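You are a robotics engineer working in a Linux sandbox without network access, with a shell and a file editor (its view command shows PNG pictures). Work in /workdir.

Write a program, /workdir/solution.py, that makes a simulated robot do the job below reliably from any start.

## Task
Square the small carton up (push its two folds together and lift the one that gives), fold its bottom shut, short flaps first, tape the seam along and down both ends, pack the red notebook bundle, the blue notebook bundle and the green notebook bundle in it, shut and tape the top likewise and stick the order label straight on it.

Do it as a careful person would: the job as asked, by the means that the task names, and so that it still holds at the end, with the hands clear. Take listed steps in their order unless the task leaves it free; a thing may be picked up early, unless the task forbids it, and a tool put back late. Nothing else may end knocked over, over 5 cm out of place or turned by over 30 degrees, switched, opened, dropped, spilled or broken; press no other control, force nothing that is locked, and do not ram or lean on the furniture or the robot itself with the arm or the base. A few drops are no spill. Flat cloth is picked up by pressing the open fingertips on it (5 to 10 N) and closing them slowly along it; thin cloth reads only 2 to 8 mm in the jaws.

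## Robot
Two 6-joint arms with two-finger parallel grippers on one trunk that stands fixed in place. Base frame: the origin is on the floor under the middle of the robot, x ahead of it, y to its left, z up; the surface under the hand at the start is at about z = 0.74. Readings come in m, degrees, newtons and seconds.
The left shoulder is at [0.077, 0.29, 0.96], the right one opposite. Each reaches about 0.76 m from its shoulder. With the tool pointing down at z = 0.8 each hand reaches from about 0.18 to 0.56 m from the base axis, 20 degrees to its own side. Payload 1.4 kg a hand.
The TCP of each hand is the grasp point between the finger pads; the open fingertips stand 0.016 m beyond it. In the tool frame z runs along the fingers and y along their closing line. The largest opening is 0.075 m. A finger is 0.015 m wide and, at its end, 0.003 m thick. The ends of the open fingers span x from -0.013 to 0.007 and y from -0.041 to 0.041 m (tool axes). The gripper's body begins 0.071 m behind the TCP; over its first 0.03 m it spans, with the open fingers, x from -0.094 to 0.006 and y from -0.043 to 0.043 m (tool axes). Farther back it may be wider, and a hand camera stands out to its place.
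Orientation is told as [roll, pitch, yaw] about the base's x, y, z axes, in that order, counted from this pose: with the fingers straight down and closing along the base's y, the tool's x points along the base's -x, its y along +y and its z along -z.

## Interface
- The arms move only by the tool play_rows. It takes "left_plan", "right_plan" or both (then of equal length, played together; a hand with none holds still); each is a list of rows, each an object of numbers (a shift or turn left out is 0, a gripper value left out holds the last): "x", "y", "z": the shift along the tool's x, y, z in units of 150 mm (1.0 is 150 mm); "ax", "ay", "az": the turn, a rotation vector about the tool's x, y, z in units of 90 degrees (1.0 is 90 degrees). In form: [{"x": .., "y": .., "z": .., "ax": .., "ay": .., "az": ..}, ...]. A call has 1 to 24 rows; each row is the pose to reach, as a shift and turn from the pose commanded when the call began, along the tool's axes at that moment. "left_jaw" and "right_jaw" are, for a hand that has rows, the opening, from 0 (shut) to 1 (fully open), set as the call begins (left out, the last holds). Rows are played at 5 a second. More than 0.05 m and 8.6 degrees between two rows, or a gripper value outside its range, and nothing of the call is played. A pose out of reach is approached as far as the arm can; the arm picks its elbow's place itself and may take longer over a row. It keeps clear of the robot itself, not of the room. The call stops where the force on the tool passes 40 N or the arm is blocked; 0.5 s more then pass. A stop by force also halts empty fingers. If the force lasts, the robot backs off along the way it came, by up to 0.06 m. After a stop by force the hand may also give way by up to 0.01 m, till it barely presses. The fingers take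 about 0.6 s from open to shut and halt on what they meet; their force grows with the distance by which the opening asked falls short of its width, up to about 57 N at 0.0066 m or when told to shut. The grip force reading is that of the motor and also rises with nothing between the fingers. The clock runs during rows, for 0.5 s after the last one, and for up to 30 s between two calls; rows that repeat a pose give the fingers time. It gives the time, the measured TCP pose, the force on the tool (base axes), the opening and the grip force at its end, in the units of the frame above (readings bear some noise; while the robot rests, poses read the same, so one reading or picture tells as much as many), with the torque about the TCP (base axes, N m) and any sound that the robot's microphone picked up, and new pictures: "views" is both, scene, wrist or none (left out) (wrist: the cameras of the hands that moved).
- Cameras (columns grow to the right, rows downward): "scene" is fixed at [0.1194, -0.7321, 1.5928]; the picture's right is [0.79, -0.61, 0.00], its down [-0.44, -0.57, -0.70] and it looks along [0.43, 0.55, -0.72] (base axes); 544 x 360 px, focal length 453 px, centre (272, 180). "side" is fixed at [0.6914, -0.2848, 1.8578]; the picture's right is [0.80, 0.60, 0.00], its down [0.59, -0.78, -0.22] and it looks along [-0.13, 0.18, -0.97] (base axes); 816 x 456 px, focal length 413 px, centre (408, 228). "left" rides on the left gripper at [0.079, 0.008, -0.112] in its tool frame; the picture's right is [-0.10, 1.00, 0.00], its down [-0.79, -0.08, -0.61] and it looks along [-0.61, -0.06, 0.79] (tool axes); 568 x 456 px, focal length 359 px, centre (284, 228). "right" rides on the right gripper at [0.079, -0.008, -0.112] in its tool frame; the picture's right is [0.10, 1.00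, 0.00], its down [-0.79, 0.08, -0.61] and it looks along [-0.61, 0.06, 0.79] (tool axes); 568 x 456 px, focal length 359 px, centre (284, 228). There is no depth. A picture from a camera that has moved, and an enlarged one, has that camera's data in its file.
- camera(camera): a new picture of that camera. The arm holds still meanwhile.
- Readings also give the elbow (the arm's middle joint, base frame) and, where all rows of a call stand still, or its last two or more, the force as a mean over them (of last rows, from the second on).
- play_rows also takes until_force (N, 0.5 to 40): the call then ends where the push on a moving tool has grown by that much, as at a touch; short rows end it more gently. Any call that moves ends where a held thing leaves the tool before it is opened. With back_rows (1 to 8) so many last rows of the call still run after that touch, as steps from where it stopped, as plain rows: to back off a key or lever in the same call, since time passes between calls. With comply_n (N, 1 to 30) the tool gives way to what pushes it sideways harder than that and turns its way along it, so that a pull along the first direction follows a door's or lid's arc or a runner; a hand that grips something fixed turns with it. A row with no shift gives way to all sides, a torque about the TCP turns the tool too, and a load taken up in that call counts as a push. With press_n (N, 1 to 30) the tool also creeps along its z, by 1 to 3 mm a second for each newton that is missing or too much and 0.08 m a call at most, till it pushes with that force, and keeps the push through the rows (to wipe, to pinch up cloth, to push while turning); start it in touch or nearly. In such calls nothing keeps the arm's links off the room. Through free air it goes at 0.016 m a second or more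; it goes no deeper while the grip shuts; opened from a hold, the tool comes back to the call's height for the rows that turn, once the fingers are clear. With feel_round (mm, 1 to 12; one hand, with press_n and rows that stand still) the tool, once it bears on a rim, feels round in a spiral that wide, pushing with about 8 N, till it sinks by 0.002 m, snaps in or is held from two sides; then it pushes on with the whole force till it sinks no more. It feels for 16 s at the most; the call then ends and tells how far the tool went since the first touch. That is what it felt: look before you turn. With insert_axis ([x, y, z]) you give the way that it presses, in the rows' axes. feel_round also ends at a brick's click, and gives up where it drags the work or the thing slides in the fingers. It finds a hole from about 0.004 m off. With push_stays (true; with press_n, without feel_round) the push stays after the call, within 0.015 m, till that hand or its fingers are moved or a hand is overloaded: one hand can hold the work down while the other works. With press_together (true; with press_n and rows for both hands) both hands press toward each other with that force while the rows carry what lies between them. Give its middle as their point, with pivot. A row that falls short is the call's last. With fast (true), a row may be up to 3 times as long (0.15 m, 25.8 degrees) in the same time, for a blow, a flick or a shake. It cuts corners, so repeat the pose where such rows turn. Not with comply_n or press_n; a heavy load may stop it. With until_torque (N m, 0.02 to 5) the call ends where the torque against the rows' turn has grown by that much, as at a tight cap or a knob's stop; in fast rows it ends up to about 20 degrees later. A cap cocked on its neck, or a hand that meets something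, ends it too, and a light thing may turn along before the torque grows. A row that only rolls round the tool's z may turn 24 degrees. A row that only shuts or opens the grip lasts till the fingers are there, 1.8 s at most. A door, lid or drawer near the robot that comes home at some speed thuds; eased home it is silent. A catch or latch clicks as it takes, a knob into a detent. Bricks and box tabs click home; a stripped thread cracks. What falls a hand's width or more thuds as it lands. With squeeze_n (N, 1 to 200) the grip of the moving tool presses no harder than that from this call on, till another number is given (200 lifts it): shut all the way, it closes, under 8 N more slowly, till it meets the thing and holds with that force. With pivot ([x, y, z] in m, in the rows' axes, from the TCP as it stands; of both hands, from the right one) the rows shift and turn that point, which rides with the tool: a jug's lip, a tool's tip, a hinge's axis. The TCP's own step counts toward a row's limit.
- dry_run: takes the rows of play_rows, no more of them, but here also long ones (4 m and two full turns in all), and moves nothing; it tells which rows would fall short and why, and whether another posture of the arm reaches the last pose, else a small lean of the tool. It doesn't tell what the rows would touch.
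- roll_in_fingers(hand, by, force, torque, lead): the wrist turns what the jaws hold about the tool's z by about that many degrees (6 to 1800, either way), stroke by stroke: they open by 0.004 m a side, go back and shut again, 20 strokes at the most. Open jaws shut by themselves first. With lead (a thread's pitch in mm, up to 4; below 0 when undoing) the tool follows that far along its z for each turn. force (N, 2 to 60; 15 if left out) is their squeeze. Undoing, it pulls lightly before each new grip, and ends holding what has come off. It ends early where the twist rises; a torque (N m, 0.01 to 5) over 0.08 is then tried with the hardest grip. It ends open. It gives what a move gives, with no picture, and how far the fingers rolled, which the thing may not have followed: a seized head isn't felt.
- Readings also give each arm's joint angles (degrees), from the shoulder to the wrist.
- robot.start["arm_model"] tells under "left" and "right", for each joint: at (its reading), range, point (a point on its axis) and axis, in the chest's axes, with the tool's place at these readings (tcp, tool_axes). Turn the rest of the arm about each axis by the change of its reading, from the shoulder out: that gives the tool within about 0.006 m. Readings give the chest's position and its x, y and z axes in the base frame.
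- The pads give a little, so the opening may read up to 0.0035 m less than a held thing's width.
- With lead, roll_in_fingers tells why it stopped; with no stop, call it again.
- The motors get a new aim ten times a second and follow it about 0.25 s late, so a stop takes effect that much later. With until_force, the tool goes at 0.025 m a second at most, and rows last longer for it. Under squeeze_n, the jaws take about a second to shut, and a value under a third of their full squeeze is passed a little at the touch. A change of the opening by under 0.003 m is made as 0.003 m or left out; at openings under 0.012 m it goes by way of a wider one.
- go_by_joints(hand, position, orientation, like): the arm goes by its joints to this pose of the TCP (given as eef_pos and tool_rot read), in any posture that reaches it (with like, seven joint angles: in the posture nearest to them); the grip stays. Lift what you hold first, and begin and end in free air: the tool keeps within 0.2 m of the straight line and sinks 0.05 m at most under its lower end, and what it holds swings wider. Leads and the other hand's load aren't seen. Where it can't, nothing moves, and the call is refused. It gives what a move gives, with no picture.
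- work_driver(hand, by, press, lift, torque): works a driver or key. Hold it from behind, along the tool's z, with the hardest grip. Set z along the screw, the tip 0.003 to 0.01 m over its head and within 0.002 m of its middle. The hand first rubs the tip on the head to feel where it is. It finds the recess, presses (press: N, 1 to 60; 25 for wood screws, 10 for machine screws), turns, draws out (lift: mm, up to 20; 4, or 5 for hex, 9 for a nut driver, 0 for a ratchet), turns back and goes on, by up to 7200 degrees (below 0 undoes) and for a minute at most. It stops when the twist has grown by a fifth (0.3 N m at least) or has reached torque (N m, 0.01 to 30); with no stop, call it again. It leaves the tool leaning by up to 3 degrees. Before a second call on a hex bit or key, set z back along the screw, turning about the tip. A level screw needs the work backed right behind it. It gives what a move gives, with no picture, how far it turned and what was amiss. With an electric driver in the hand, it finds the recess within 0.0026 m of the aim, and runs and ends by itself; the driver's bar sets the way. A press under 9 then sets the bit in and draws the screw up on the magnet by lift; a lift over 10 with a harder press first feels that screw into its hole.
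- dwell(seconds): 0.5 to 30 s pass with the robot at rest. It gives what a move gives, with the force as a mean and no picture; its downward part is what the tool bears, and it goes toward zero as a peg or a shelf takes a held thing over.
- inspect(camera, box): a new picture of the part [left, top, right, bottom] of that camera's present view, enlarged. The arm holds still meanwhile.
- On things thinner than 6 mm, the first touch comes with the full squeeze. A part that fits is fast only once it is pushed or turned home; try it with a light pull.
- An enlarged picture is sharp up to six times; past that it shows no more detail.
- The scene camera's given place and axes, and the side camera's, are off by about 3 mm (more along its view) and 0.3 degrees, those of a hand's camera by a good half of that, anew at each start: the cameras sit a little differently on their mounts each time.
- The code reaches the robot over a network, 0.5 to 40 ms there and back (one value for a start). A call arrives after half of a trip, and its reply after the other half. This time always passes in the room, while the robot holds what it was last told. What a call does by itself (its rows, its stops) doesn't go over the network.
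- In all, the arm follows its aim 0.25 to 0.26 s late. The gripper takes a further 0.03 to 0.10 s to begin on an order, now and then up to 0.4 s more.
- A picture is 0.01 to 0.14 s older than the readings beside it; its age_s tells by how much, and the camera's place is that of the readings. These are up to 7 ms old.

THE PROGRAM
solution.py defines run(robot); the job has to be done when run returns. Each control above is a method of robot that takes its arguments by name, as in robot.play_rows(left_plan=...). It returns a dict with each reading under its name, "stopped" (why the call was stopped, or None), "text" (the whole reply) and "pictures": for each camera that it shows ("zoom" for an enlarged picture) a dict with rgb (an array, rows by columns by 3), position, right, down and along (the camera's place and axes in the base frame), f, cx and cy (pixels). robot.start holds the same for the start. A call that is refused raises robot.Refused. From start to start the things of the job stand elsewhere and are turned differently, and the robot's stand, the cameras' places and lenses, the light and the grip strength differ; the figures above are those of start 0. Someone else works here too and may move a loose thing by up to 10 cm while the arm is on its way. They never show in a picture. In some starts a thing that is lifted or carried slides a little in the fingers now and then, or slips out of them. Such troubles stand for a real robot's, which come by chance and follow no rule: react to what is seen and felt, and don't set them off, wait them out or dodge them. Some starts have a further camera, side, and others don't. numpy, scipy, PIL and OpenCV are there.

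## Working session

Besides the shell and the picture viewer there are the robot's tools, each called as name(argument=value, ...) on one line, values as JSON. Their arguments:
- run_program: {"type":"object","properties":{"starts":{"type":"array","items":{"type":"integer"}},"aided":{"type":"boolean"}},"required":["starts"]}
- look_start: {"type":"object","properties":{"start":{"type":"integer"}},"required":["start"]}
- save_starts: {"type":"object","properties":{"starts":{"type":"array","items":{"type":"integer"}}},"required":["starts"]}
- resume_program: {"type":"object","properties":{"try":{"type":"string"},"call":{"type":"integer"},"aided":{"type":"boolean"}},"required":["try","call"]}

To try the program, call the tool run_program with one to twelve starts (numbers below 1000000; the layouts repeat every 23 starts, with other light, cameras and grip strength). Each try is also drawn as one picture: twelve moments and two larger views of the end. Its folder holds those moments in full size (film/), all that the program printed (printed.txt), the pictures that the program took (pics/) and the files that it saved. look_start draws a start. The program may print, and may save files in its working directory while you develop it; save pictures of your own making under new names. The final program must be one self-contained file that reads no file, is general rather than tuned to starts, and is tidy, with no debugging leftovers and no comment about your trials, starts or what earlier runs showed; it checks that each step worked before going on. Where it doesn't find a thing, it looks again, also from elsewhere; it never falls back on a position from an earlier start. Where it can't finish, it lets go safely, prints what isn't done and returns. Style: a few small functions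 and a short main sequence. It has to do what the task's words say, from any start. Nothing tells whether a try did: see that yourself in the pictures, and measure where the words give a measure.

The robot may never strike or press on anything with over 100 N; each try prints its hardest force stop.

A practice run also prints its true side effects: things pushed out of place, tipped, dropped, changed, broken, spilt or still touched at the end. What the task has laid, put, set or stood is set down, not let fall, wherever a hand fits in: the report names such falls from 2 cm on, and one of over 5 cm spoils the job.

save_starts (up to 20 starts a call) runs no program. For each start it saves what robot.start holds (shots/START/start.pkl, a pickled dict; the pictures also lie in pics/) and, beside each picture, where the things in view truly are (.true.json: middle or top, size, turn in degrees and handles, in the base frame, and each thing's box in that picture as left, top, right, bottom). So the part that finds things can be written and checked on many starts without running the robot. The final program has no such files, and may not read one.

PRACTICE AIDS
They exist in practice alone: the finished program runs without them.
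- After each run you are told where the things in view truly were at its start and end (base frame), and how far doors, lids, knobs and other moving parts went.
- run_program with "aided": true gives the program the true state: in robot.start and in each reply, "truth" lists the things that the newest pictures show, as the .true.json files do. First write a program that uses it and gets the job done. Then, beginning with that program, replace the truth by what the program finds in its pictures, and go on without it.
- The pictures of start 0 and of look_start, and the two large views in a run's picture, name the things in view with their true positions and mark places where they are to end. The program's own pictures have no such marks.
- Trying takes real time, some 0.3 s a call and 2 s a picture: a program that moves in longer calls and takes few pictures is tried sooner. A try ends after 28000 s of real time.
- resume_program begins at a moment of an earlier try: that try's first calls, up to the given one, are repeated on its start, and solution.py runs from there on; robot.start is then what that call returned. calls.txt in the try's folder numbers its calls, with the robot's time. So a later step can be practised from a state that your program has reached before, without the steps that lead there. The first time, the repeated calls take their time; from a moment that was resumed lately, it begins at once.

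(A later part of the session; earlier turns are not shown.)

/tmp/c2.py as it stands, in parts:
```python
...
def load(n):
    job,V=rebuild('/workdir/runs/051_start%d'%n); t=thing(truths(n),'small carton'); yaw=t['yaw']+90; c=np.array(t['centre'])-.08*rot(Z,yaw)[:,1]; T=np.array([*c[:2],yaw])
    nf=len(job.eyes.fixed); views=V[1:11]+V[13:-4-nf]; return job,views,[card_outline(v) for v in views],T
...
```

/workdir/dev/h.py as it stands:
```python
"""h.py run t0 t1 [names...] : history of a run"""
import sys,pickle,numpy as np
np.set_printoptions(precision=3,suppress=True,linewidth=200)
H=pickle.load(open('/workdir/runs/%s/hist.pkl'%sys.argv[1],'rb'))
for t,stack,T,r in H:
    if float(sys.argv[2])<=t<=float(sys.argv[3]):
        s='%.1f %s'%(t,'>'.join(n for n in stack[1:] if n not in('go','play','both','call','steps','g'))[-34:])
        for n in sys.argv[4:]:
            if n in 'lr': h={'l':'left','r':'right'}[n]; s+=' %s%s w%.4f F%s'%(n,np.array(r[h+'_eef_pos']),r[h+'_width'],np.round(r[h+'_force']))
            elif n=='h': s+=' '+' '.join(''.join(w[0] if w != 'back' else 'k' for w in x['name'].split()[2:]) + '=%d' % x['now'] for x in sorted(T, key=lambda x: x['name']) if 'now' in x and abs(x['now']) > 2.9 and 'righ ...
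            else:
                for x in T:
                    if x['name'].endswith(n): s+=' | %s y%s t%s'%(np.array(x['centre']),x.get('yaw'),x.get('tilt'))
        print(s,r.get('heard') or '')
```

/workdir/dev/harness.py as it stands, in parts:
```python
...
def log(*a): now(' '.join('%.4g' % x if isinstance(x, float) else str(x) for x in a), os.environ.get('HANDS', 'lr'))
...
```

View /tmp/m.png

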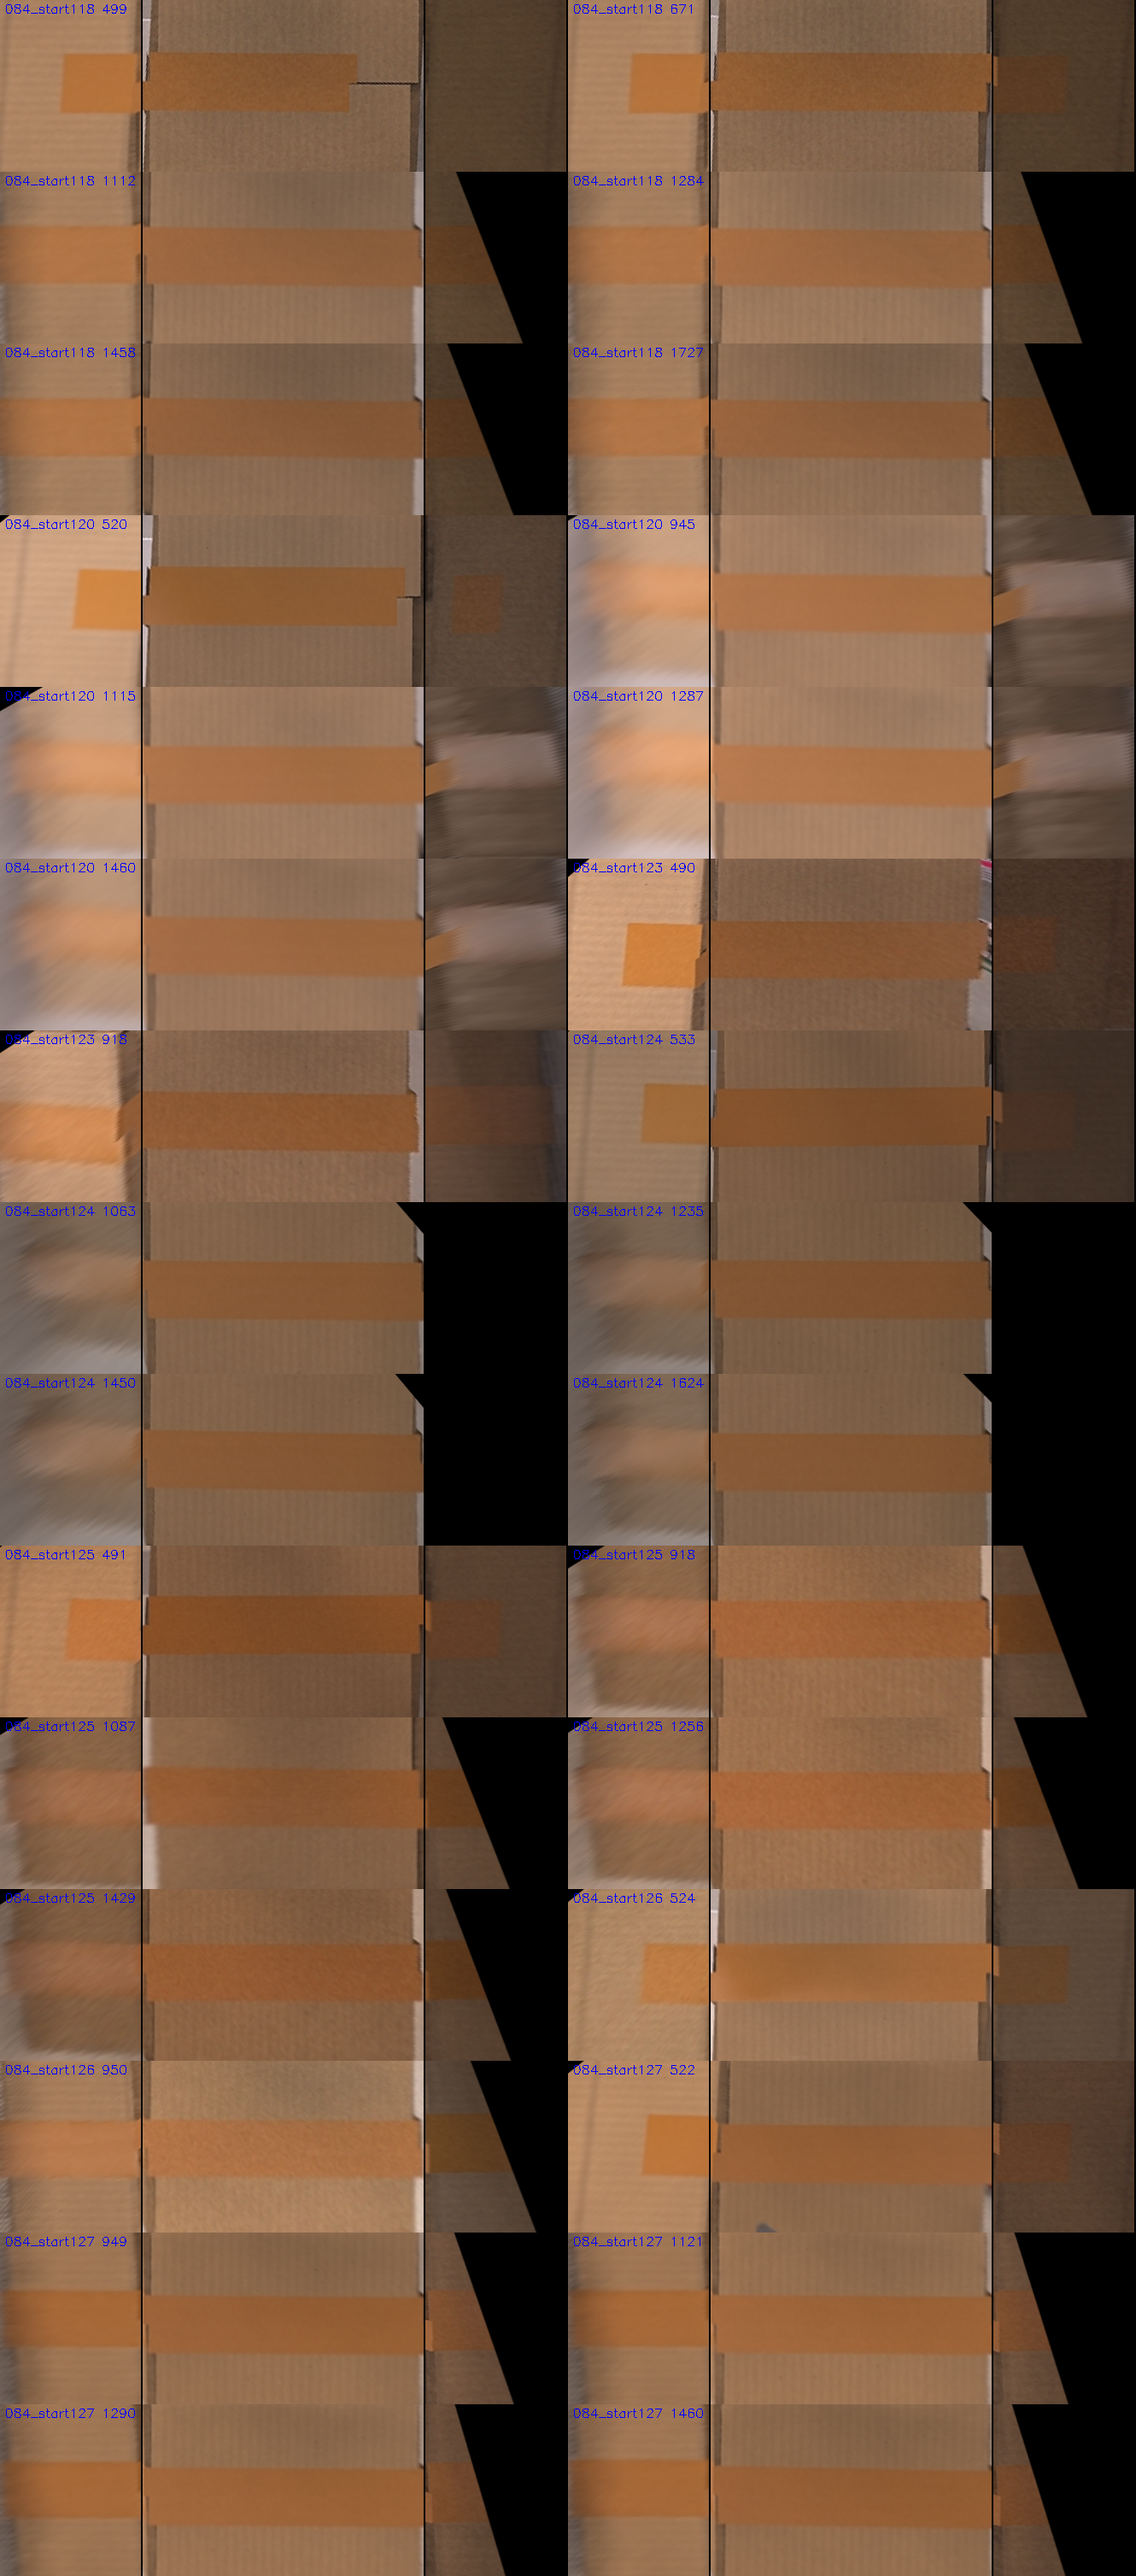

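```bash
cd /workdir && cat > dev/tr.py <<'E'
"""tr.py runs : roller track, read and true (x across) at each stage"""
import sys,glob,re
import numpy as np
def vec(l,k):
    m=re.search(k+r' \[(.*?)\]',l); return np.array(m[1].split(),float) if m else np.full(3,np.nan)
for r in sys.argv[1:]:
  for d in sorted(glob.glob('/workdir/runs/%s*'%r)):
    out=''; st='?'
    for l in open(d+'/log.txt'):
        w=l.split()
        if not w: continue
        if w[0]=='==': st=w[2][5]
        if w[0]=='seam': out='%s %s S%s %+.0f/%s %+.1f/%s'%(d[-3:],st,w[1][1:],float(w[2]),w[5] if w[4]=='true' else '?',float(w[3]),w[6] if w[4]=='true' else '?')
        if w[0]=='pic': out+=' P%s,%s(%.0f)'%(w[1],w[2][1:],vec(l,'REL')[0]-vec(l,'read')[0])
        if w[0] in('wall','over','land','top','mid','far','edge'): out+=' %s%.0f/%.0f'%(w[0][0],vec(l,'read')[0],vec(l,'REL')[0])
        if w[0]=='cut': print(out)
E
python3 dev/tr.py 084 | sort -k2,2 -s
```

```text
118 b S.99 +2/-0 -0.2/-0.0 P22,.18(24) w0/15 w-3/11 w-3/11 o-0/15 l-8/8 t-2/11 f-1/15 e4/21 w-7/13 w-4/19 w0/24 w1/24
118 b S.31 +2/-1 +0.9/0.5 P8,.46(6) w6/-8 w2/-12 w-1/-15 o-1/-10 l0/-11 t6/-5 f4/-5 e2/-6 w-9/-11 w-2/-6 w-1/-4 w0/-3
120 b S.99 +5/-2 +0.2/0.6 P21,.31(18) w5/3 w3/0 w2/-1 o-1/0 l6/3 t9/7 f15/15 e1/3 w-11/-8 w-3/2 w-1/3 w-1/4
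123 b S.96 +3/2 +0.8/0.6 P-1,.64(0) w1/2 w0/1 w-1/-1 o-3/-4 l-6/-5 t1/2 f-0/3 e-1/2 w-12/-3 w-1/6 w2/11 w3/12
124 b S.97 +4/-3 +1.0/1.1 P7,.50(7) w3/3 w0/1 w2/3 o-2/0 l-6/-6 t-3/-3 f1/-1 e3/2 w-11/-8 w-1/3 w1/5 w1/6
125 b S.93 +2/0 +0.4/0.3 P2,.59(1) w4/3 w1/-0 w1/0 o-3/-2 l-3/-4 t2/2 f5/6 e1/5 w-9/-4 w-3/2 w-0/3 w1/5
126 b S.98 +1/-2 +0.4/0.1 P0,.57(1) w3/2 w-0/-0 w1/1 o-2/-2 l-10/-9 t-5/-6 f-2/-0 e0/3 w-7/-4 w1/4 w3/7 w3/7
127 b S.99 +5/-2 +0.8/1.2 P-1,.53(0) w-1/-0 w-2/-2 w-3/-2 o-1/0 l-4/-2 t2/2 f4/6 e2/5 w-8/1 w-1/7 w-0/8 w1/9
118 t S.98 +2/1 +0.0/0.5 P-4,.57(-2) w5/6 w1/4 w0/2 o-0/3 l-2/0 t6/5 f7/7 e1/4 w-4/-3 w-0/2 w-0/2 w-0/2
118 t S.17 +3/1 +0.7/0.5 P-3,.57(-6) w3/-0 w2/-1 w-0/-2 o0/-3 l-2/-5 t3/-1 f6/5 e-1/-1 w-8/-9 w-3/-4 w-3/-3 w-0/-1
118 t S.16 +1/2 +0.3/1.0 P-4,.57(-6) w5/2 w3/1 w3/1 o-1/-2 l1/-1 t7/6 f8/9 e2/4 w-5/-3 w0/3 w0/3 w1/3
118 t S.19 -25/1 -1.6/-0.0 P28,.34(26) w9/8 w2/-0 w1/-1 o-1/-1 l3/-0 t7/5 f9/7 e0/0 w-6/-6 w-3/-3 w-1/-1 w-1/-1
120 t S.99 +2/-2 -0.7/0.1 P4,.61(3) w9/7 w2/2 w2/1 o-2/0 l8/6 t6/5 f10/10 e-2/2 w-15/-10 w-3/2 w0/5 w0/6
120 t S.08 +7/-2 +2.3/0.3 P4,.59(1) w5/1 w2/-3 w1/-3 o-1/-3 l7/3 t8/3 f11/9 e-2/-3 w-12/-10 w-4/-2 w-2/-0 w-1/1
120 t S.21 -25/-1 -1.4/0.8 P7,.46(2) w10/2 w3/-3 w1/-6 o-1/-6 l-0/-8 t6/-1 f-13/-16 e14/13 w-8/-8 w-4/-3 w-3/-2 w1/0
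120 t S.21 -24/-1 -1.8/0.0 P1,.50(-1) w5/1 w2/-0 w1/-1 o-0/-0 l-1/-5 t5/1 f-27/-31 e12/10 w-10/-11 w-1/-4 w-0/-0 w0/-2
123 t S.96 +1/2 -0.1/0.0 P-6,.64(-6) w5/6 w3/4 w1/2 o-4/-3 l-1/-0 t5/5 f-2/0 e2/7 w-6/-1 w-0/4 w0/6 w1/7
124 t S.98 +1/-2 -0.3/0.3 P3,.59(3) w6/6 w4/4 w3/4 o-1/1 l4/3 t6/7 f8/9 e5/8 w-5/-1 w1/4 w1/5 w1/5
124 t S.09 +3/-2 +3.5/0.2 P1,.56(0) w3/3 w-0/-1 w-0/-1 o0/-0 l-1/-0 t8/8 f7/8 e1/4 w-7/-3 w-4/-2 w-2/1 w-1/3
124 t S.21 -24/-2 -1.8/0.6 P7,.53(2) w5/-1 w2/-2 w2/-2 o-2/-5 l0/-6 t5/1 f6/2 e0/-2 w-11/-13 w-5/-6 w-4/-6 w-2/-4
124 t S.08 -6/-2 -3.2/0.7 P1,.55(0) w4/2 w1/1 w1/-0 o-2/-4 l-0/-1 t4/3 f4/5 e-2/1 w-11/-8 w-4/-2 w-3/-0 w-2/2
125 t S.95 +2/2 +0.4/0.3 P-4,.61(-3) w3/5 w2/4 w0/1 o-3/-2 l-1/2 t6/7 f6/8 e0/5 w-9/-4 w-1/3 w-1/4 w0/5
125 t S.21 -25/2 -1.8/0.1 P0,.56(-3) w1/-1 w-0/-2 w-0/-4 o-3/-6 l-5/-6 t2/-1 f-1/-1 e0/2 w-9/-6 w-2/-0 w-2/0 w-0/3
125 t S.21 -25/2 -2.0/-0.1 P-4,.58(-6) w2/2 w2/1 w0/-1 o-0/-2 l-5/-4 t6/4 f5/6 e2/6 w-7/-2 w-1/2 w-1/2 w1/4
125 t S.20 -24/2 -1.7/0.2 P-1,.59(-4) w2/-2 w2/-4 w0/-4 o-1/-4 l0/-4 t5/2 f5/4 e-4/-2 w-14/-11 w-3/-0 w-2/1 w-1/3
126 t S.98 -1/-1 -0.1/0.0 P-2,.58(-3) w4/3 w1/-0 w1/-0 o-2/-2 l-0/-1 t5/4 f3/4 e2/4 w-6/-2 w1/3 w0/5 w0/5
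127 t S.99 +1/-3 +0.4/1.0 P-2,.61(-2) w1/1 w-0/-0 w-0/-0 o0/-0 l-4/-4 t2/2 f7/10 e4/8 w-5/-1 w-1/3 w-2/3 w0/5
127 t S.22 -25/-2 -2.1/0.0 P-3,.65(-4) w2/-0 w1/-1 w0/-2 o0/-2 l-1/-3 t2/-0 f2/0 e-0/-0 w-8/-6 w-3/-2 w-2/-1 w-1/-0
127 t S.21 -26/-3 -1.7/1.0 P0,.59(-6) w2/-2 w1/-3 w0/-4 o-1/-5 l-1/-5 t5/2 f9/8 e1/3 w-9/-6 w-4/0 w-3/1 w-0/3
127 t S.19 -26/-3 -1.6/0.2 P-2,.59(-2) w2/-0 w1/0 w1/-1 o3/3 l-2/-2 t1/-0 f4/3 e0/3 w-8/-6 w-3/-2 w-2/1 w-0/1
```

```bash
cd /workdir && python3 dev/h.py 084_start129 330 352 l r h | cut -c1-220; sed -n '/^2[2-5][0-9] /p' runs/084_start129/calls.txt | awk '$2>333 && $2<350' | cut -c1-200; ls runs/084_start129/film runs/084_start129/pics | tail -32 | tr '\n' ' '
```

```text
331.4 ind_carton>carton_views>look>swing l[0.349 0.115 1.088] w0.0000 F[ 4. -3.  5.] r[ 0.471 -0.15   1.056] w0.0396 F[-2. -2. -3.] lw=89 
334.4 ind_carton>carton_views>look>swing l[0.349 0.115 1.088] w0.0000 F[ 3. -3.  4.] r[ 0.314 -0.264  1.089] w0.0000 F[4. 2. 3.] lw=89 
338.1 shut_flaps>fold_short_flaps>swing l[0.484 0.111 1.032] w0.0000 F[ 1. -1.  0.] r[ 0.314 -0.264  1.089] w0.0000 F[3. 1. 2.] lw=89 
340.9 shut_flaps>fold_short_flaps>swing l[0.485 0.111 1.03 ] w0.0000 F[-8.  1. -4.] r[ 0.471 -0.203  1.022] w0.0000 F[-10.   1.  -5.] lw=89 
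346.4 shut_flaps>fold_short_flaps l[0.513 0.037 0.963] w0.0000 F[ 0.  7. 17.] r[ 0.478 -0.142  0.935] w0.0000 F[ -1. -12.  18.] fbf=-19 ftf=-8 lbf=64 lw=78 rbf=4 
347.9 shut_flaps>fold_short_flaps l[0.483 0.013 1.055] w0.0000 F[-6.  2. -2.] r[ 0.469 -0.103  1.047] w0.0000 F[-9. -1. -6.] ktf=5 fbf=-6 lbf=30 lw=82 
349.7 shut_flaps>trap_short_flaps l[0.565 0.028 1.036] w0.0748 F[11. -4.  4.] r[ 0.55  -0.115  1.037] w0.0748 F[6. 2. 2.] ktf=5 fbf=-6 lbf=30 lw=82 
223 334.4 s play_rows
224 334.4 s camera
225 334.5 s inspect
226 334.5 s inspect
227 338.1 s play_rows
228 340.9 s play_rows
229 346.4 s play_rows
230 347.9 s play_rows
231 349.7 s play_rows
230_left.json 230_left.png 232_right.json 232_right.png 233_zoom.json 233_zoom.png 234_zoom.json 234_zoom.png 257_left.json 257_left.png 259_right.json 259_right.png 260_zoom.json 260_zoom.png 261_zoom.json 261_zoom.png 290_left.json 290_left.png 292_right.json 292_right.png 293_zoom.json 293_zoom.png 294_zoom.json 294_zoom.png 296_left.json 296_left.png 298_right.json 298_right.png 299_zoom.json 299_zoom.png 300_zoom.json 300_zoom.png 
```

```bash
cd /workdir && cat src/4_find.py src/5_stage.py
```

```text
# ---------------------------------------------------------------- finding things

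SURE = 0.75
Sighting = namedtuple("Sighting", "place sureness")


class Job:
    """The robot, and what is known of the table and the things on it."""

    def __init__(self, robot):
        self.hands = Hands(robot)
        self.eyes = Eyes(robot, self.hands)
        self.flat = self.carton = self.stance = self.gun = self.gun_home = self.label = None
        self.bundles, self.skew, self.views = {}, 0.0, []
        self.near_edge = self.left_edge = None

    @property
    def lid(self):
        """The middle of the standing carton's upper opening."""
        return self.carton.shifted((2 * HALF_HEIGHT + FLAP * cos(self.stance.lower)) * Z)


def from_shoulder(arm, target, turn, reach, height):
    """A place at that reach from the shoulder and height over the table, turned aside from the way to the target."""
    way = heading(target - arm.points[0]) + turn
    return np.array([*arm.points[0][:2], TABLE]) + [reach * cos(way), reach * sin(way), height]


def look_down(job, name, target, turn=0, height=0.40):
    """A hand's view of a place on the table, from as steeply above as the arm can."""
    arm = job.hands[name]
    reach = np.clip(norm((target - arm.points[0])[:2]) - 0.17, 0.14, 0.34)
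    return job.eyes.look(name, from_shoulder(arm, target, turn, reach, height), target)


def fit_flat(views):
    guesses = block(np.arange(0.3, 0.71, 0.05), np.arange(-0.5, 0.11, 0.05), range(-60, 61, 20))
    return fit_shape(views, [view.shows(CARD) & ~view.shows(TAPE) for view in views],
                     lambda *place: [on_table(*place).at(FLAT_CARTON[-1])], guesses, (0.02, 0.02, 8))


def fit_bundle(view, colour):
    """A bundle, by the coloured patch on its band and the gaps between its notebooks; and how sure that is."""
    hue = BUNDLE_COLOURS[colour]
    strength = (view.tint * np.exp(-1j * np.radians(hue.hue))).real
    patch = across_rim(block((0.0062, 0.0168), (-0.0165, 0.0165), (0,)), (0.001, 0.0025))
    gaps = np.array([[(x, y + beside, 0), (x, y, 0)] for x in np.outer((-1, 1), np.arange(0.026, 0.06, 0.003)).ravel()
                     for y in (-0.009, 0.009) for beside in (-0.009, 0.009)])
    band = np.array([[(end * (0.021 - by), y, 0), (end * (0.021 + by), y, 0)]
                     for end in (-1, 1) for y in (-0.009, 0.009) for by in (0.0015, 0.004)])
    guesses = [(x - 0.0115 * cos(yaw), y - 0.0115 * sin(yaw), yaw)
               for x, y in blobs(view, view.shows(hue), BUNDLE_HEIGHT) for yaw in range(0, 360, 6)]

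    def score(places):
        return sum(share * contrast(view, image, pairs, places, BUNDLE_HEIGHT)
                   for share, image, pairs in ((0.5, strength, patch), (0.3, view.light, gaps), (0.2, view.light, band)))

    place, sureness = climb(score, guesses or [ZERO], (0.002, 0.002, 2))
    return Sighting(on_table(*place, BUNDLE_HEIGHT), sureness)


def fit_label(view):
    """The label, as a light oblong on its dark feeder; and how sure that is."""
    rim = across_rim(LABEL, (0.001, 0.003, 0.007))
    rim = rim[rim[:, 0, 0] > -0.02]
    guesses = block(np.arange(0.35, 0.9, 0.008), np.arange(-0.3, 0.45, 0.008), range(-60, 61, 8))
    guesses = guesses[np.argsort(contrast(view, view.light, rim[2::3], guesses, LABEL_HEIGHT))[-300:]]
    place, sureness = climb(lambda places: contrast(view, view.light, rim, places, LABEL_HEIGHT), guesses, (0.003, 0.003, 3))
    return Sighting(on_table(*place, LABEL_HEIGHT), sureness)


def draw_gun(view, gun):
    """Where a view shows the gun's handle, roll and roller; from one side, its grey plate hides part of them."""
    plate = [gun.at(GUN_PLATE)] if gun.local(view.pose.p)[2] < 0 else []
    return view.covered(map(gun.at, (GUN_HANDLE, GUN_ROLL, GUN_TIP))) & ~view.covered(plate)


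def fit_gun(views, roll=0, height=GUN_HEIGHT, pitch=0, tilting=0):
    """The tape gun, if it has about that roll and pitch and its handle is about that high; and how sure that is."""
    def gun(x, y, yaw, height, pitch, roll):
        return on_table(x, y, yaw, height) @ Pose(ZERO, rot(Y, pitch) @ rot(X, roll)) @ Pose(-GUN_MIDDLE)

    guesses = [(x + 0.1 * cos(pitch) * cos(yaw), y + 0.1 * cos(pitch) * sin(yaw), yaw, height - 0.1 * sin(pitch), pitch, roll)
               for view in views for x, y in blobs(view, view.shows(HANDLE), height) for yaw in range(0, 360, 20)]
    values, sureness = fit_shape(views, [view.shows(GUN) for view in views], gun, guesses or [np.zeros(6)],
                                 (0.008, 0.008, 4, 0.001 * tilting, tilting, tilting), draw_gun)
    return Sighting(gun(*values), sureness)


def surest(sightings):
    return max(sightings, key=lambda sighting: sighting.sureness)


def sight_gun(job, target, turn):
    """Unless the gun lies where it was put, more views tell how it has fallen."""
    views = [look_down(job, "right", target, turn)]
    lying = fit_gun(views)
    if job.gun is None or lying.sureness > SURE and lying.place.steps_to(job.gun, 0.03, 8) < 1:
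        return lying
    beyond = target + 0.08 * unit((target - job.hands.right.points[0]) * (X + Y))
    views += [look_down(job, "right", beyond, turn + aside) for aside in (-35, 35)] + job.eyes.enlarged(target, 0.3)
    for view in views if job.carton else ():
        view.clear &= view.shows(HANDLE) | (view.covered([job.lid.at(1.1 * UNDER_LID)]) == 0)
    fallen = surest(fit_gun(views, roll, *slope, tilting=8)
                    for roll, slope in product((0, 90, 180, 270), ((0.03, 0), (0.035, -20), (0.13, 30), (0.2, 60))))
    log('fallen %.2f %.2f' % (lying.sureness, fallen.sureness))
    if lying.sureness > SURE and lying.place.steps_to(fallen.place, 0.04, 30) < 1:
        return lying
    return Sighting(fallen.place, fallen.sureness + 0.15)


def seek(sight, target, what, middle=ZERO):
    """Looks where a thing should be, and round about, till a view that is turned to it shows it well."""
    round_about, seen = [target + 0.14 * rot(Z, angle) @ X for angle in (180, -90, 0, 90)], None
    for turn in (0, 0, 15, -15, 0, 20, -20, 0):
        thing, sureness = sight(target, turn)
        if sureness > SURE:
            seen = thing
            if norm(thing.at(middle) - target) < 0.06:
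                break
        moved = sureness > 0.6 and norm(thing.at(middle) - target) > 0.03
        target = thing.at(middle) if moved else round_about.pop(0) if round_about else target
    if seen is None:
        raise Failed(f"the {what} is not to be seen")
    return seen


def find_gun(job, near):
    job.gun = seek(partial(sight_gun, job), np.r_[near[:2], TABLE + GUN_HEIGHT], "tape gun", GUN_MIDDLE)
    return job.gun


def find_label(job, near):
    job.label = seek(lambda *way: fit_label(look_down(job, "left", *way)), near, "order label")
    return job.label


def find_bundle(job, colour, near):
    job.bundles[colour] = seek(lambda *way: fit_bundle(look_down(job, "left", *way), colour),
                               np.r_[near[:2], TABLE + BUNDLE_HEIGHT], colour + " bundle")
    return job.bundles[colour]


def table_edge(views, normal, places, stretch):
    """The table's edge, as the longest straight change of colour square to that direction."""
    line = TABLE * Z + places[:, None, None] * normal + stretch[:, None] * (X + Y - normal)
    changes = []
    for view in views:
        images = (np.where(ndimage.binary_dilation(view.shows(CARD)), np.nan, view.light), view.light, view.tint.real, view.tint.imag)
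        inner, outer = (np.array([view.sample(image, line + side * 0.004 * (X - Y)) for image in images]) for side in (1, -1))
        changes.append(np.tanh(8 * abs(inner - outer)[1:].sum(0)) + 0 * inner[0])
    changes = np.hstack(changes)
    score = np.nansum(changes, 1) / (np.isfinite(changes).sum(1) + 30)
    return places[np.argmax(score)]


def circle_views(job, name, target):
    """Views of a target with the arm's joints in many different places."""
    stations = ((0, 0.20, 0.42, 0), (14, 0.30, 0.33, 60), (-18, 0.22, 0.44, 75), (-35, 0.33, 0.30, 20), (-30, 0.18, 0.30, -30),
                (-20, 0.32, 0.41, -70), (10, 0.17, 0.33, -75), (16, 0.28, 0.28, -25), (-5, 0.15, 0.27, 35), (-38, 0.26, 0.46, 0))
    return [job.eyes.look(name, from_shoulder(job.hands[name], target, -SIDE[name] * turn, reach, height), target, SIDE[name] * roll)
            for turn, reach, height, roll in stations]


def gauge_robot(job):
    """Finds the flat carton and, by it, the errors of the arms and cameras. Gives the views that this took."""
    eyes = job.eyes
    views = [eyes.view(name, picture) for name, picture in eyes.robot.start["pictures"].items()]
    for _ in range(3):
        flat = fit_flat(views[-4:])[0]
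        middle = on_table(*flat).p
        rest(job, "left")
        views = circle_views(job, "right", middle)
        rest(job, "right")
        views += eyes.enlarged(middle, 0.25) + circle_views(job, "left", middle)
        flat, stray = calibrate(eyes, views, flat)
        if stray < 6:
            job.flat = on_table(*flat)
            return views
    raise Failed("the views of the flat carton do not agree")


def survey(job):
    """Finds the edges of the table and all the things on it."""
    views = gauge_robot(job) + [look_down(job, "left", np.array([x, y, TABLE + BUNDLE_HEIGHT]))
                                for x, y in ((0.36, 0.02), (0.56, 0.05), (0.52, 0.27), (0.36, 0.27))]
    job.near_edge = table_edge(views, X, np.arange(0.19, 0.45, 0.002), np.arange(-0.6, 0.3, 0.01))
    job.left_edge = table_edge(views, Y, np.arange(0.24, 0.6, 0.002), np.arange(0.3, 0.8, 0.01))
    for colour in BUNDLE_COLOURS:
        place, sureness = surest(fit_bundle(view, colour) for view in views[-4:])
        job.bundles[colour] = place if sureness > SURE else find_bundle(job, colour, place.p)
    place, sureness = surest(map(fit_label, views[-4:]))
    job.label = place if sureness > SURE else find_label(job, place.p)
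    rest(job, "left")
    job.gun_home = find_gun(job, job.flat.p + [0.06, -0.38, 0])


def rest(job, name):
    """Takes a hand up and aside."""
    job.hands.swing(name, Pose(np.array([0.33, 0.22 if name == "left" else -0.45, 1.03]), pointing(0, -20)))


# ---------------------------------------------------------------- picking and placing

WORK_ROOM = 0.125


def clearance(job, points, ignore=None):
    """How far points keep from the robot's stand and from the things beside the carton."""
    things = [(Pose(ZERO), ROBOT_STAND), (job.label, FEEDER), (job.gun, GUN_HANDLE), (job.gun, GUN_ROLL)]
    things += [(place, BUNDLE) for colour, place in job.bundles.items() if colour != ignore]
    return min(outside(place.local(points), corners).min() for place, corners in things)


def awkwardness(job, name, aim):
    """How far an aim is out of reach or too near to things, in millimetres or degrees."""
    arm = job.hands[name]
    points = np.vstack([outline(part) for part in arm_parts(arm, arm.posture(aim), 0)[:-2]])
    return int(arm.strain(aim) + 1000 * max(0, 0.02 - clearance(job, points)))


def pick(job, name, aim, opening, widths, still_there, squeeze=200):
    """Comes down on a thing, if it is still there, and grips it; widths: the least and the most that it can measure."""
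    hands = job.hands
    hands.swing(name, aim.shifted(0.12 * Z), **{name + "_jaw": opening})
    hands.go(**{name: aim.shifted(0.05 * Z)})
    hands.settle(name)
    if still_there(job.eyes.take(name)):
        hands.go(**{name: aim})
        hands.settle(name)
        if hands[name].now.p[2] - aim.p[2] < 0.012 and widths[0] < hands.grip(name, 0, squeeze_n=squeeze) < widths[1]:
            return
    log('missed', hands[name].width)
    raise Slipped(f"the {name} hand missed")


def let_go(job, name, opening=WIDE):
    """Opens a hand and lifts it clear."""
    arm = job.hands[name]
    arm.carry()
    job.hands.grip(name, opening, squeeze_n=200)
    job.hands.go(**{name: arm.aim.pushing(ZERO).shifted(np.clip(TABLE + 0.3 - arm.aim.p[2], 0, 0.12) * Z)})


def set_down(job, name, aim, opening=WIDE):
    """Lowers what a hand holds till it stands, and lets go of it."""
    hands = job.hands
    hands.go(**{name: aim.shifted(0.012 * Z)})
    hands.settle(name)
    hands[name].carry()
    hands.go(**{name: aim.shifted(-0.002 * Z)}, step=0.005, wait=1)
    let_go(job, name, opening)


def despite_slips(job, colour, action):
    """Takes a bundle and does an action with it; begins anew where it is missed or slips out of the fingers."""
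    near = job.bundles[colour].p
    for _ in range(6):
        with suppress(Slipped):
            take_bundle(job, colour, near)
            return action(job, colour)
        log('slipped')
        near = job.hands.left.now.p
        let_go(job, "left", 0.07)
    raise Failed(f"the {colour} bundle could not be held")


def bundle_grip(bundle, lean=10):
    return bundle @ Pose(np.array([-0.012, 0, -0.010]), pointing(0, -lean)) @ Pose(FINGERTIP)


def take_bundle(job, colour, near):
    """Grips a bundle across its top, the way round that suits the arm."""
    def still_there(view):
        place, sureness = fit_bundle(view, colour)
        return sureness > 0.4 and norm(place.p - bundle.p) < 0.012

    arm, bundle = job.hands.left, find_bundle(job, colour, near)
    aim = min((bundle_grip(bundle @ Pose(ZERO, rot(Z, turn))) for turn in (0, 180)),
              key=lambda aim: arm.strain(aim) + 0.02 * abs(arm.posture(aim)[5]))
    pick(job, "left", aim, 0.07, (0.0375, 0.0495), still_there)
    arm.carry(weight=3.5, weight_at=0.035 * Z)


def free_place(job, colour):
    """A place for a bundle that is well on the table, out of the way and easy to reach."""
    def crowding(place):
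        points, reach = place.at(outline(BUNDLE)), norm((place.p - job.hands.left.points[0])[:2])
        on_top = min(place.p[0] - job.near_edge, job.left_edge - place.p[1])
        margins = (3 * (on_top - 0.035), 0.44 - points[:, 1].max(), points[:, 1].min() - WORK_ROOM + 0.02,
                   0.5 - reach, reach - 0.24, clearance(job, points, colour) - 0.015)
        return np.exp(-100 * np.array(margins)).sum()

    places = block(np.arange(0.3, 0.56, 0.015), np.arange(0.13, 0.4, 0.015), (0, -20, -45, -85))
    return min((on_table(*place, BUNDLE_HEIGHT) for place in places), key=crowding)


def move_bundle(job, colour):
    place = free_place(job, colour)
    job.hands.go(left=[job.hands.left.aim.shifted(0.12 * Z), bundle_grip(place).shifted(0.12 * Z)])
    set_down(job, "left", bundle_grip(place), 0.07)
    job.bundles[colour] = place


def make_room(job):
    """Stands the bundles clear of where the carton is made up."""
    for colour in sorted(job.bundles, key=lambda colour: -job.bundles[colour].p[1]):
        if job.bundles[colour].at(BUNDLE)[:, 1].min() < WORK_ROOM:
            despite_slips(job, colour, move_bundle)


# ---------------------------------------------------------------- handling the tape gun

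def gun_grip(back=0.195, lean=20, turn=0, depth=0.017):
    """The fingertips' aim on the gun's handle, that far back from its roller."""
    return Pose(np.array([-back, 0.0435, 0]), pointing(0, -lean) @ rot(Z, turn)) @ Pose(depth * Z)


def tail_grips(gun):
    """Aims across the rear half of the handle, whichever side of the gun is up."""
    tail = max((gun @ Pose(GUN_TAIL, rot(X, turn)) for turn in (0, 90, 180, 270)), key=lambda tail: tail.R[2, 2])
    return [tail @ Pose(ZERO, rot(X, roll) @ pointing(0, -lean) @ rot(Z, turn)) @ Pose(0.014 * Z)
            for roll, lean, turn in product((0, 15, -15), (0, 20, -20, 35, -30), (0, 180))]


def hindrance(job, aim):
    """How far the right hand at an aim is out of reach or into the table, the gun or the carton, in millimetres."""
    points = aim.at(np.vstack([outline(part) for part in hand_parts(0)[2:]]) - FINGERTIP)
    things = [(job.gun, GUN_ROLL), (job.gun, GUN_HANDLE)] + ([(job.lid, UNDER_LID)] if job.carton else [])
    room = min(points[:, 2].min() - TABLE, *(outside(place.local(points), corners).min() for place, corners in things))
    return int(job.hands.right.strain(aim) + 1000 * max(0, 0.012 - room))


def gun_stand(job):
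    """Where the gun is out of the way and can be gripped the way round that taping needs."""
    handle = np.array([max(0.28, job.near_edge - 0.04), -0.69, 0])
    yaw = heading(handle - job.hands.right.points[0]) + 78
    return on_table(*handle[:2], yaw, GUN_HEIGHT) @ Pose(-GUN_HANDLE.mean(0))


@contextmanager
def minding_gun(job):
    """Where the gun is missed or slips out of the fingers, notes where to look for it and takes the hand away."""
    try:
        yield
    except Slipped:
        log('slipped')
        job.gun = Pose(job.hands.right.reading.p - GUN_MIDDLE)
        let_go(job, "right")


def take_gun(job, aim, squeeze=200):
    def still_there(view):
        log('handle', overlap([view], [view.shows(GUN)], [draw_gun(view, job.gun)]))
        return overlap([view], [view.shows(GUN)], [draw_gun(view, job.gun)]) > 0.3

    pick(job, "right", aim, WIDE, (0.015, 0.038), still_there, squeeze)
    job.hands.right.carry(FINGERTIP, 4.0, FINGERTIP + aim.local(job.gun.at(GUN_MIDDLE)))


def carry_gun(job, grip, goal):
    take_gun(job, job.gun @ grip)
    job.hands.go(right=[(gun @ grip).shifted(0.035 * Z) for gun in (job.gun, goal)])
    set_down(job, "right", goal @ grip)
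    job.gun = goal


def right_gun(job, aim):
    """Lifts the gun loosely by the end of its handle till it hangs, and lays it down on its plate."""
    hands, arm = job.hands, job.hands.right
    goal = work_place(job, 0.39, -0.55, 54).shifted(GUN_HEIGHT * Z) @ Pose(-GUN_MIDDLE)
    _, across, through = aim.R[:, 1] @ job.gun.R
    outward = unit((aim.p - arm.points[0]) * (X + Y))

    def held(ahead, height, lean, roll):
        return goal @ Pose(GUN_TAIL + [ahead, 0, height], rot(X, -roll) @ pointing(0, -lean) @ rot(Z, 180 * (across < through)))

    take_gun(job, aim, squeeze=10)
    arm.carry(ZERO, 4.0)
    hanging = Pose(np.r_[(arm.points[0] + 0.42 * outward)[:2], TABLE + 0.32], axes(0.3 * outward - Z, np.cross(Z, aim.R[:, 1])))
    hands.go(right=[arm.aim.shifted(0.2 * Z), hanging], step=0.015)
    hands.swing("right", held(0.14, 0.29, -15, 18))
    hands.go(right=held(0.14, 0.27, 35, 12))
    hands.go(right=[held(0.07, 0.19, 35, 3), held(0, 0.004, 10, 50 * through ** 2)], step=0.012)
    let_go(job, "right")
    job.gun = goal


def drag_gun(job):
    """With the fingertips on its roll, pulls the gun toward the free part of the table; from its edge, it tips over."""
    hands = job.hands
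    top = np.r_[job.gun.at(GUN_HUB)[:2], job.gun.at(GUN_ROLL)[:, 2].max() + 0.005]
    way, axle = work_place(job, 0.35, -0.5).p - top, job.gun.R[:, 2]
    way = unit((axle * (axle @ way) if abs(axle[2]) < 0.5 else way) * (X + Y))
    aim = min((Pose(top, pointing(0, -lean, heading(top - hands.right.points[0])) @ rot(Z, turn))
               for lean in (20, 35, 50, 65) for turn in (0, 80, -80)), key=partial(hindrance, job))
    log('drag', hindrance(job, aim))
    hands.swing("right", aim.shifted(0.08 * Z + 0.03 * way), right_jaw=0.01)
    hands.go(right=aim.shifted(0.02 * Z))
    hands.settle("right")
    hands.go(right=[aim, aim.pushing(-5 * Z), aim.shifted(0.12 * way).pushing(3 * way - 5 * Z), aim.shifted(0.12 * way + 0.1 * Z)], step=0.012)
    job.gun = job.gun.shifted(0.12 * way)


def move_gun(job, goal):
    """Takes the gun to the goal, from wherever it lies or has fallen."""
    grips = [gun_grip(*way) for way in ((0.203, 24), (0.2, 35), (0.22, 38), (0.25, 38), (0.19, 20, 180))]
    for _ in range(8):
        gun = find_gun(job, job.gun.at(GUN_MIDDLE))
        if norm(gun.at(GUN_HANDLE) - goal.at(GUN_HANDLE)).max() < 0.025:
            return
        grip = min(grips, key=lambda grip: max(8, hindrance(job, gun @ grip), job.hands.right.strain(goal @ grip)))
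        by_tail = min(tail_grips(gun), key=partial(hindrance, job))
        log('hindrance', hindrance(job, gun @ grip), hindrance(job, by_tail))
        with minding_gun(job):
            if gun.R[2, 2] > 0.98 and abs(wrap(gun.yaw - goal.yaw)) < 65 and hindrance(job, gun @ grip) < 20:
                carry_gun(job, grip, goal)
            elif hindrance(job, by_tail) < 8:
                right_gun(job, by_tail)
            else:
                drag_gun(job)
    raise Failed("the tape gun could not be put in its place")
```

```bash
cd /workdir && ls runs/084_start129/film; python3 - <<'E'
import pickle,numpy as np
H=pickle.load(open('runs/084_start129/hist.pkl','rb'))
for t,st,T,r in H:
    if 340<t<350:
        print(t,r['left_joint angles'],r['right_joint angles'],r['left_tool_rot'],r['right_tool_rot'])
        for x in T:
            if 'bottom' in x['name'] or 'wall' in x['name']: print('   ',x['name'],np.round(x['centre'],3),x.get('now'))
E
grep -h '^short' runs/08[0-4]*/log.txt | sed -E 's/  +/ /g' | cut -c1-190
```

```text
00_0s.png
01_24s.png
02_44s.png
03_76s.png
04_93s.png
05_121s.png
06_145s.png
07_184s.png
08_221s.png
09_278s.png
10_329s.png
11_399s.png
340.9 [13.6, 37.6, 0.0, 47.2, 82.2, 46.6, -72.2] [0.6, 29.7, 0.0, 62.3, 84.4, 42.6, -91.2] [0.8, -44.9, -91.3] [-6.5, -47.1, 96.2]
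    small carton right bottom flap [ 0.479 -0.159  0.969] 1.0
    small carton left bottom flap [0.477 0.063 0.969] 1.3
    small carton right wall [ 0.479 -0.159  0.876] 89.6
    small carton left wall [0.477 0.064 0.876] 89.6
    small carton front bottom flap [ 0.396 -0.048  0.973] 0.0
    small carton back bottom flap [ 0.56  -0.047  0.973] 0.0
    small carton back wall [ 0.56  -0.047  0.876] 90.4
346.4 [22.4, 36.8, 0.0, 65.8, 49.0, 52.9, -57.5] [10.7, 27.4, 0.0, 84.9, 51.8, 49.0, -72.6] [9.3, -44.7, -93.4] [-5.6, -43.1, 91.4]
    small carton left bottom flap [0.509 0.048 0.944] 64.1
    small carton right bottom flap [ 0.511 -0.137  0.966] 4.4
    small carton right wall [ 0.509 -0.14   0.874] 78.8
    small carton left wall [0.516 0.083 0.874] 78.8
    small carton front bottom flap [ 0.42 -0.01  0.97] -19.7
    small carton back bottom flap [ 0.594 -0.046  0.969] -0.5
    small carton back wall [ 0.592 -0.046  0.872] 101.2
347.9 [25.7, 50.0, 0.0, 19.8, 85.0, 51.4, -55.9] [14.6, 32.4, 0.0, 52.6, 79.9, 45.1, -73.0] [2.8, -44.9, -91.7] [-4.2, -46.7, 95.6]
    small carton right bottom flap [ 0.513 -0.086  0.969] 1.4
    small carton front bottom flap [0.424 0.033 0.973] -6.0
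    small carton back bottom flap [0.591 0.017 0.973] -0.5
    small carton left bottom flap [0.504 0.116 0.963] 30.7
    small carton right wall [ 0.513 -0.087  0.876] 82.2
    small carton back wall [0.591 0.017 0.876] 97.8
    small carton left wall [0.506 0.137 0.876] 82.2
349.7 [22.9, 40.9, 0.0, 46.4, 53.3, 58.0, -66.8] [12.2, 27.1, 0.0, 69.7, 47.0, 48.8, -78.6] [32.6, -38.8, -113.1] [-38.0, -39.6, 119.0]
    small carton back bottom flap [0.591 0.017 0.973] -0.5
    small carton right bottom flap [ 0.513 -0.086  0.969] 1.4
    small carton left bottom flap [0.504 0.116 0.963] 30.7
    small carton front bottom flap [0.424 0.033 0.973] -6.0
    small carton right wall [ 0.513 -0.087  0.876] 82.2
    small carton back wall [0.591 0.017 0.876] 97.8
    small carton left wall [0.506 0.137 0.876] 82.2
short lbf=112 lw=87 rbf=113 [ 0.387 -0.05 0.876] (1.0, 90) l [ 0.389 -0.003 0.911] e[ 4. -3. 4.] F[ 1. -2. 4.] r [ 0.388 -0.098 0.908] e[5. 3. 1.] F[-1. 2. 5.]
short fbf=90 lbf=89 ltf=95 lw=87 rbf=89 rtf=95 [ 0.369 -0.029 0.797] (-2.0, 90) l [0.377 0.016 0.851] e[ 6. -1. 4.] F[1. 1. 5.] r [ 0.373 -0.072 0.85 ] e[7. 4. 3.] F[ 1. -1. 5.]
short lbf=115 lw=87 rbf=114 [ 0.386 -0.052 0.876] (2.0, 90) l [ 0.385 -0.003 0.91 ] e[ 2. -1. 3.] F[-0. -1. 4.] r [ 0.387 -0.1 0.912] e[4. 3. 5.] F[1. 2. 5.]
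short lbf=114 lw=89 rbf=112 [ 0.384 -0.052 0.876] (1.0, 90) l [ 0.385 -0.003 0.911] e[ 1. -3. 4.] F[ 3. -4. 4.] r [ 0.387 -0.101 0.911] e[6. 0. 4.] F[3. 2. 4.]
short fbf=90 lbf=89 ltf=95 lw=87 rbf=89 rtf=95 [ 0.372 -0.032 0.797] (0.0, 90) l [0.376 0.008 0.853] e[ 3. -4. 6.] F[1. 1. 5.] r [ 0.382 -0.083 0.851] e[10. -0. 4.] F[ 1. -1. 6.]
short lbf=115 lw=88 rbf=110 [ 0.386 -0.052 0.876] (1.0, 90) l [0.389 0.003 0.91 ] e[ 4. -0. 3.] F[ 0. -3. 4.] r [ 0.393 -0.098 0.913] e[9. 0. 6.] F[-0. 1. 5.]
short lbf=116 lw=87 rbf=112 [ 0.386 -0.051 0.876] (1.0, 90) l [ 0.383 -0.004 0.909] e[ 0. -4. 2.] F[ 0. -2. 5.] r [ 0.39 -0.101 0.911] e[7. 1. 4.] F[3. 2. 4.]
short fbf=90 lbf=89 ltf=95 lw=87 rbf=89 rtf=95 [ 0.373 -0.033 0.797] (-1.0, 90) l [0.377 0.007 0.854] e[ 5. -6. 8.] F[0. 0. 6.] r [ 0.379 -0.082 0.85 ] e[ 9. -1. 4.] F[ 2. -1. 5.]
short lbf=112 lw=88 rbf=112 [ 0.386 -0.049 0.876] (1.0, 90) l [0.386 0.002 0.913] e[ 2. -3. 5.] F[-3. -1. 3.] r [ 0.388 -0.094 0.912] e[5. 2. 5.] F[-1. 2. 4.]
short fbf=90 lbf=89 ltf=95 lw=87 rbf=89 rtf=95 [ 0.38 -0.033 0.797] (-2.0, 90) l [0.381 0.014 0.852] e[ 2. -2. 5.] F[-4. 1. 4.] r [ 0.385 -0.078 0.852] e[9. 0. 5.] F[-0. -1. 6.]
short lbf=114 lw=90 rbf=109 [ 0.383 -0.045 0.876] (0.0, 90) l [0.386 0.002 0.912] e[2. 0. 4.] F[-2. -1. 3.] r [ 0.391 -0.098 0.915] e[7. 1. 8.] F[1. 1. 6.]
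short fbf=90 lbf=89 ltf=95 lw=87 rbf=89 rtf=93 [ 0.371 -0.029 0.797] (-1.0, 90) l [0.378 0.01 0.853] e[ 5. -3. 7.] F[-1. 0. 5.] r [ 0.377 -0.08 0.852] e[6. 0. 5.] F[ 0. -1. 5.]
short lbf=117 lw=89 rbf=122 [ 0.479 -0.054 0.876] (1.0, 90) l [0.483 0. 0.91 ] e[ 6. -0. 3.] F[ 2. -3. 4.] r [ 0.475 -0.102 0.902] e[-1. -2. -5.] F[3. 3. 4.]
short lbf=115 lw=88 rbf=110 [ 0.387 -0.051 0.876] (1.0, 90) l [0.389 0.003 0.91 ] e[ 4. -0. 3.] F[ 0. -2. 5.] r [ 0.393 -0.098 0.914] e[9. 0. 6.] F[0. 2. 4.]
short lbf=113 lw=90 rbf=114 [ 0.385 -0.047 0.876] (1.0, 90) l [0.384 0.002 0.911] e[ 1. -1. 4.] F[ 0. -1. 4.] r [ 0.388 -0.095 0.911] e[5. 3. 4.] F[0. 2. 4.]
short fbf=90 lbf=89 ltf=95 lw=87 rbf=89 rtf=95 [ 0.373 -0.035 0.797] (-1.0, 90) l [0.379 0.008 0.853] e[ 7. -4. 6.] F[-3. 2. 4.] r [ 0.378 -0.079 0.853] e[9. 3. 6.] F[-0. -1. 6.]
short lbf=116 lw=87 rbf=109 [ 0.386 -0.051 0.876] (3.0, 90) l [0.388 0.002 0.908] e[ 5. -1. 1.] F[-0. -2. 4.] r [ 0.393 -0.098 0.915] e[8. 0. 8.] F[-0. 1. 4.]
short fbf=90 lbf=89 ltf=95 lw=87 rbf=89 rtf=93 [ 0.371 -0.037 0.797] (-1.0, 90) l [0.376 0.008 0.853] e[ 4. -5. 6.] F[-0. 1. 5.] r [ 0.378 -0.082 0.853] e[10. -1. 7.] F[-0. -1. 5.]
short lbf=114 lw=89 rbf=108 [ 0.384 -0.05 0.876] (1.0, 90) l [ 0.386 -0.003 0.912] e[ 2. -1. 4.] F[-0. -2. 4.] r [ 0.39 -0.101 0.915] e[7. 2. 8.] F[-1. 0. 6.]
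short fbf=90 lbf=89 ltf=95 lw=87 rbf=89 rtf=93 [ 0.374 -0.03 0.797] (-1.0, 90) l [0.377 0.012 0.854] e[ 4. -0. 7.] F[0. 1. 6.] r [ 0.379 -0.078 0.852] e[7. 3. 5.] F[ 1. -0. 5.]
short lbf=112 lw=87 rbf=111 [ 0.381 -0.054 0.876] (2.0, 90) l [ 0.388 -0.002 0.91 ] e[ 7. -2. 3.] F[-0. -2. 5.] r [ 0.389 -0.1 0.91 ] e[7. 1. 3.] F[0. 2. 6.]
short fbf=90 lbf=89 ltf=95 lw=88 rbf=89 rtf=94 [ 0.379 -0.035 0.797] (-1.0, 90) l [0.387 0.012 0.851] e[ 7. -2. 4.] F[0. 0. 5.] r [ 0.387 -0.081 0.85 ] e[ 8. -1. 3.] F[-2. -2. 5.]
short lbf=109 lw=88 rbf=113 [ 0.386 -0.049 0.876] (1.0, 90) l [ 0.387 -0. 0.915] e[ 4. -3. 8.] F[ 0. -2. 5.] r [ 0.388 -0.098 0.911] e[6. 1. 4.] F[0. 1. 5.]
short fbf=90 lbf=89 ltf=95 lw=87 rbf=89 rtf=95 [ 0.379 -0.032 0.797] (-1.0, 90) l [0.381 0.014 0.853] e[ 6. -3. 6.] F[-1. 2. 6.] r [ 0.38 -0.075 0.85 ] e[7. 1. 3.] F[ 1. -1. 6.]
short lbf=113 lw=88 rbf=111 [ 0.384 -0.047 0.876] (1.0, 90) l [0.387 0.003 0.91 ] e[ 5. -0. 3.] F[ 0. -2. 5.] r [ 0.391 -0.094 0.912] e[6. 3. 5.] F[1. 2. 4.]
short fbf=90 lbf=89 ltf=95 lw=87 rbf=89 rtf=95 [ 0.376 -0.031 0.797] (-1.0, 90) l [0.381 0.014 0.851] e[ 5. -2. 4.] F[ 2. -1. 5.] r [ 0.381 -0.074 0.851] e[7. 3. 4.] F[ 1. -1. 6.]
short lbf=112 lw=88 rbf=116 [ 0.382 -0.05 0.876] (2.0, 90) l [0.387 0.001 0.913] e[ 4. -4. 6.] F[-0. -0. 3.] r [ 0.387 -0.094 0.909] e[4. 2. 1.] F[3. 2. 4.]
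short fbf=90 lbf=89 ltf=95 lw=87 rbf=89 rtf=95 [ 0.371 -0.036 0.797] (-1.0, 90) l [0.379 0.013 0.853] e[ 8. -4. 6.] F[0. 0. 5.] r [ 0.379 -0.071 0.852] e[10. 6. 6.] F[-2. -2. 6.]
short fbf=-19 ftf=-8 lbf=64 lw=78 rbf=4 [ 0.512 -0.029 0.874] (-2.0, 91) l [0.511 0.032 0.959] e[34. 27. 52.] F[ 0. 7. 17.] r [ 0.475 -0.136 0.927] e[ -1. -40. 19.] F[ -1. -12. 18.]
```

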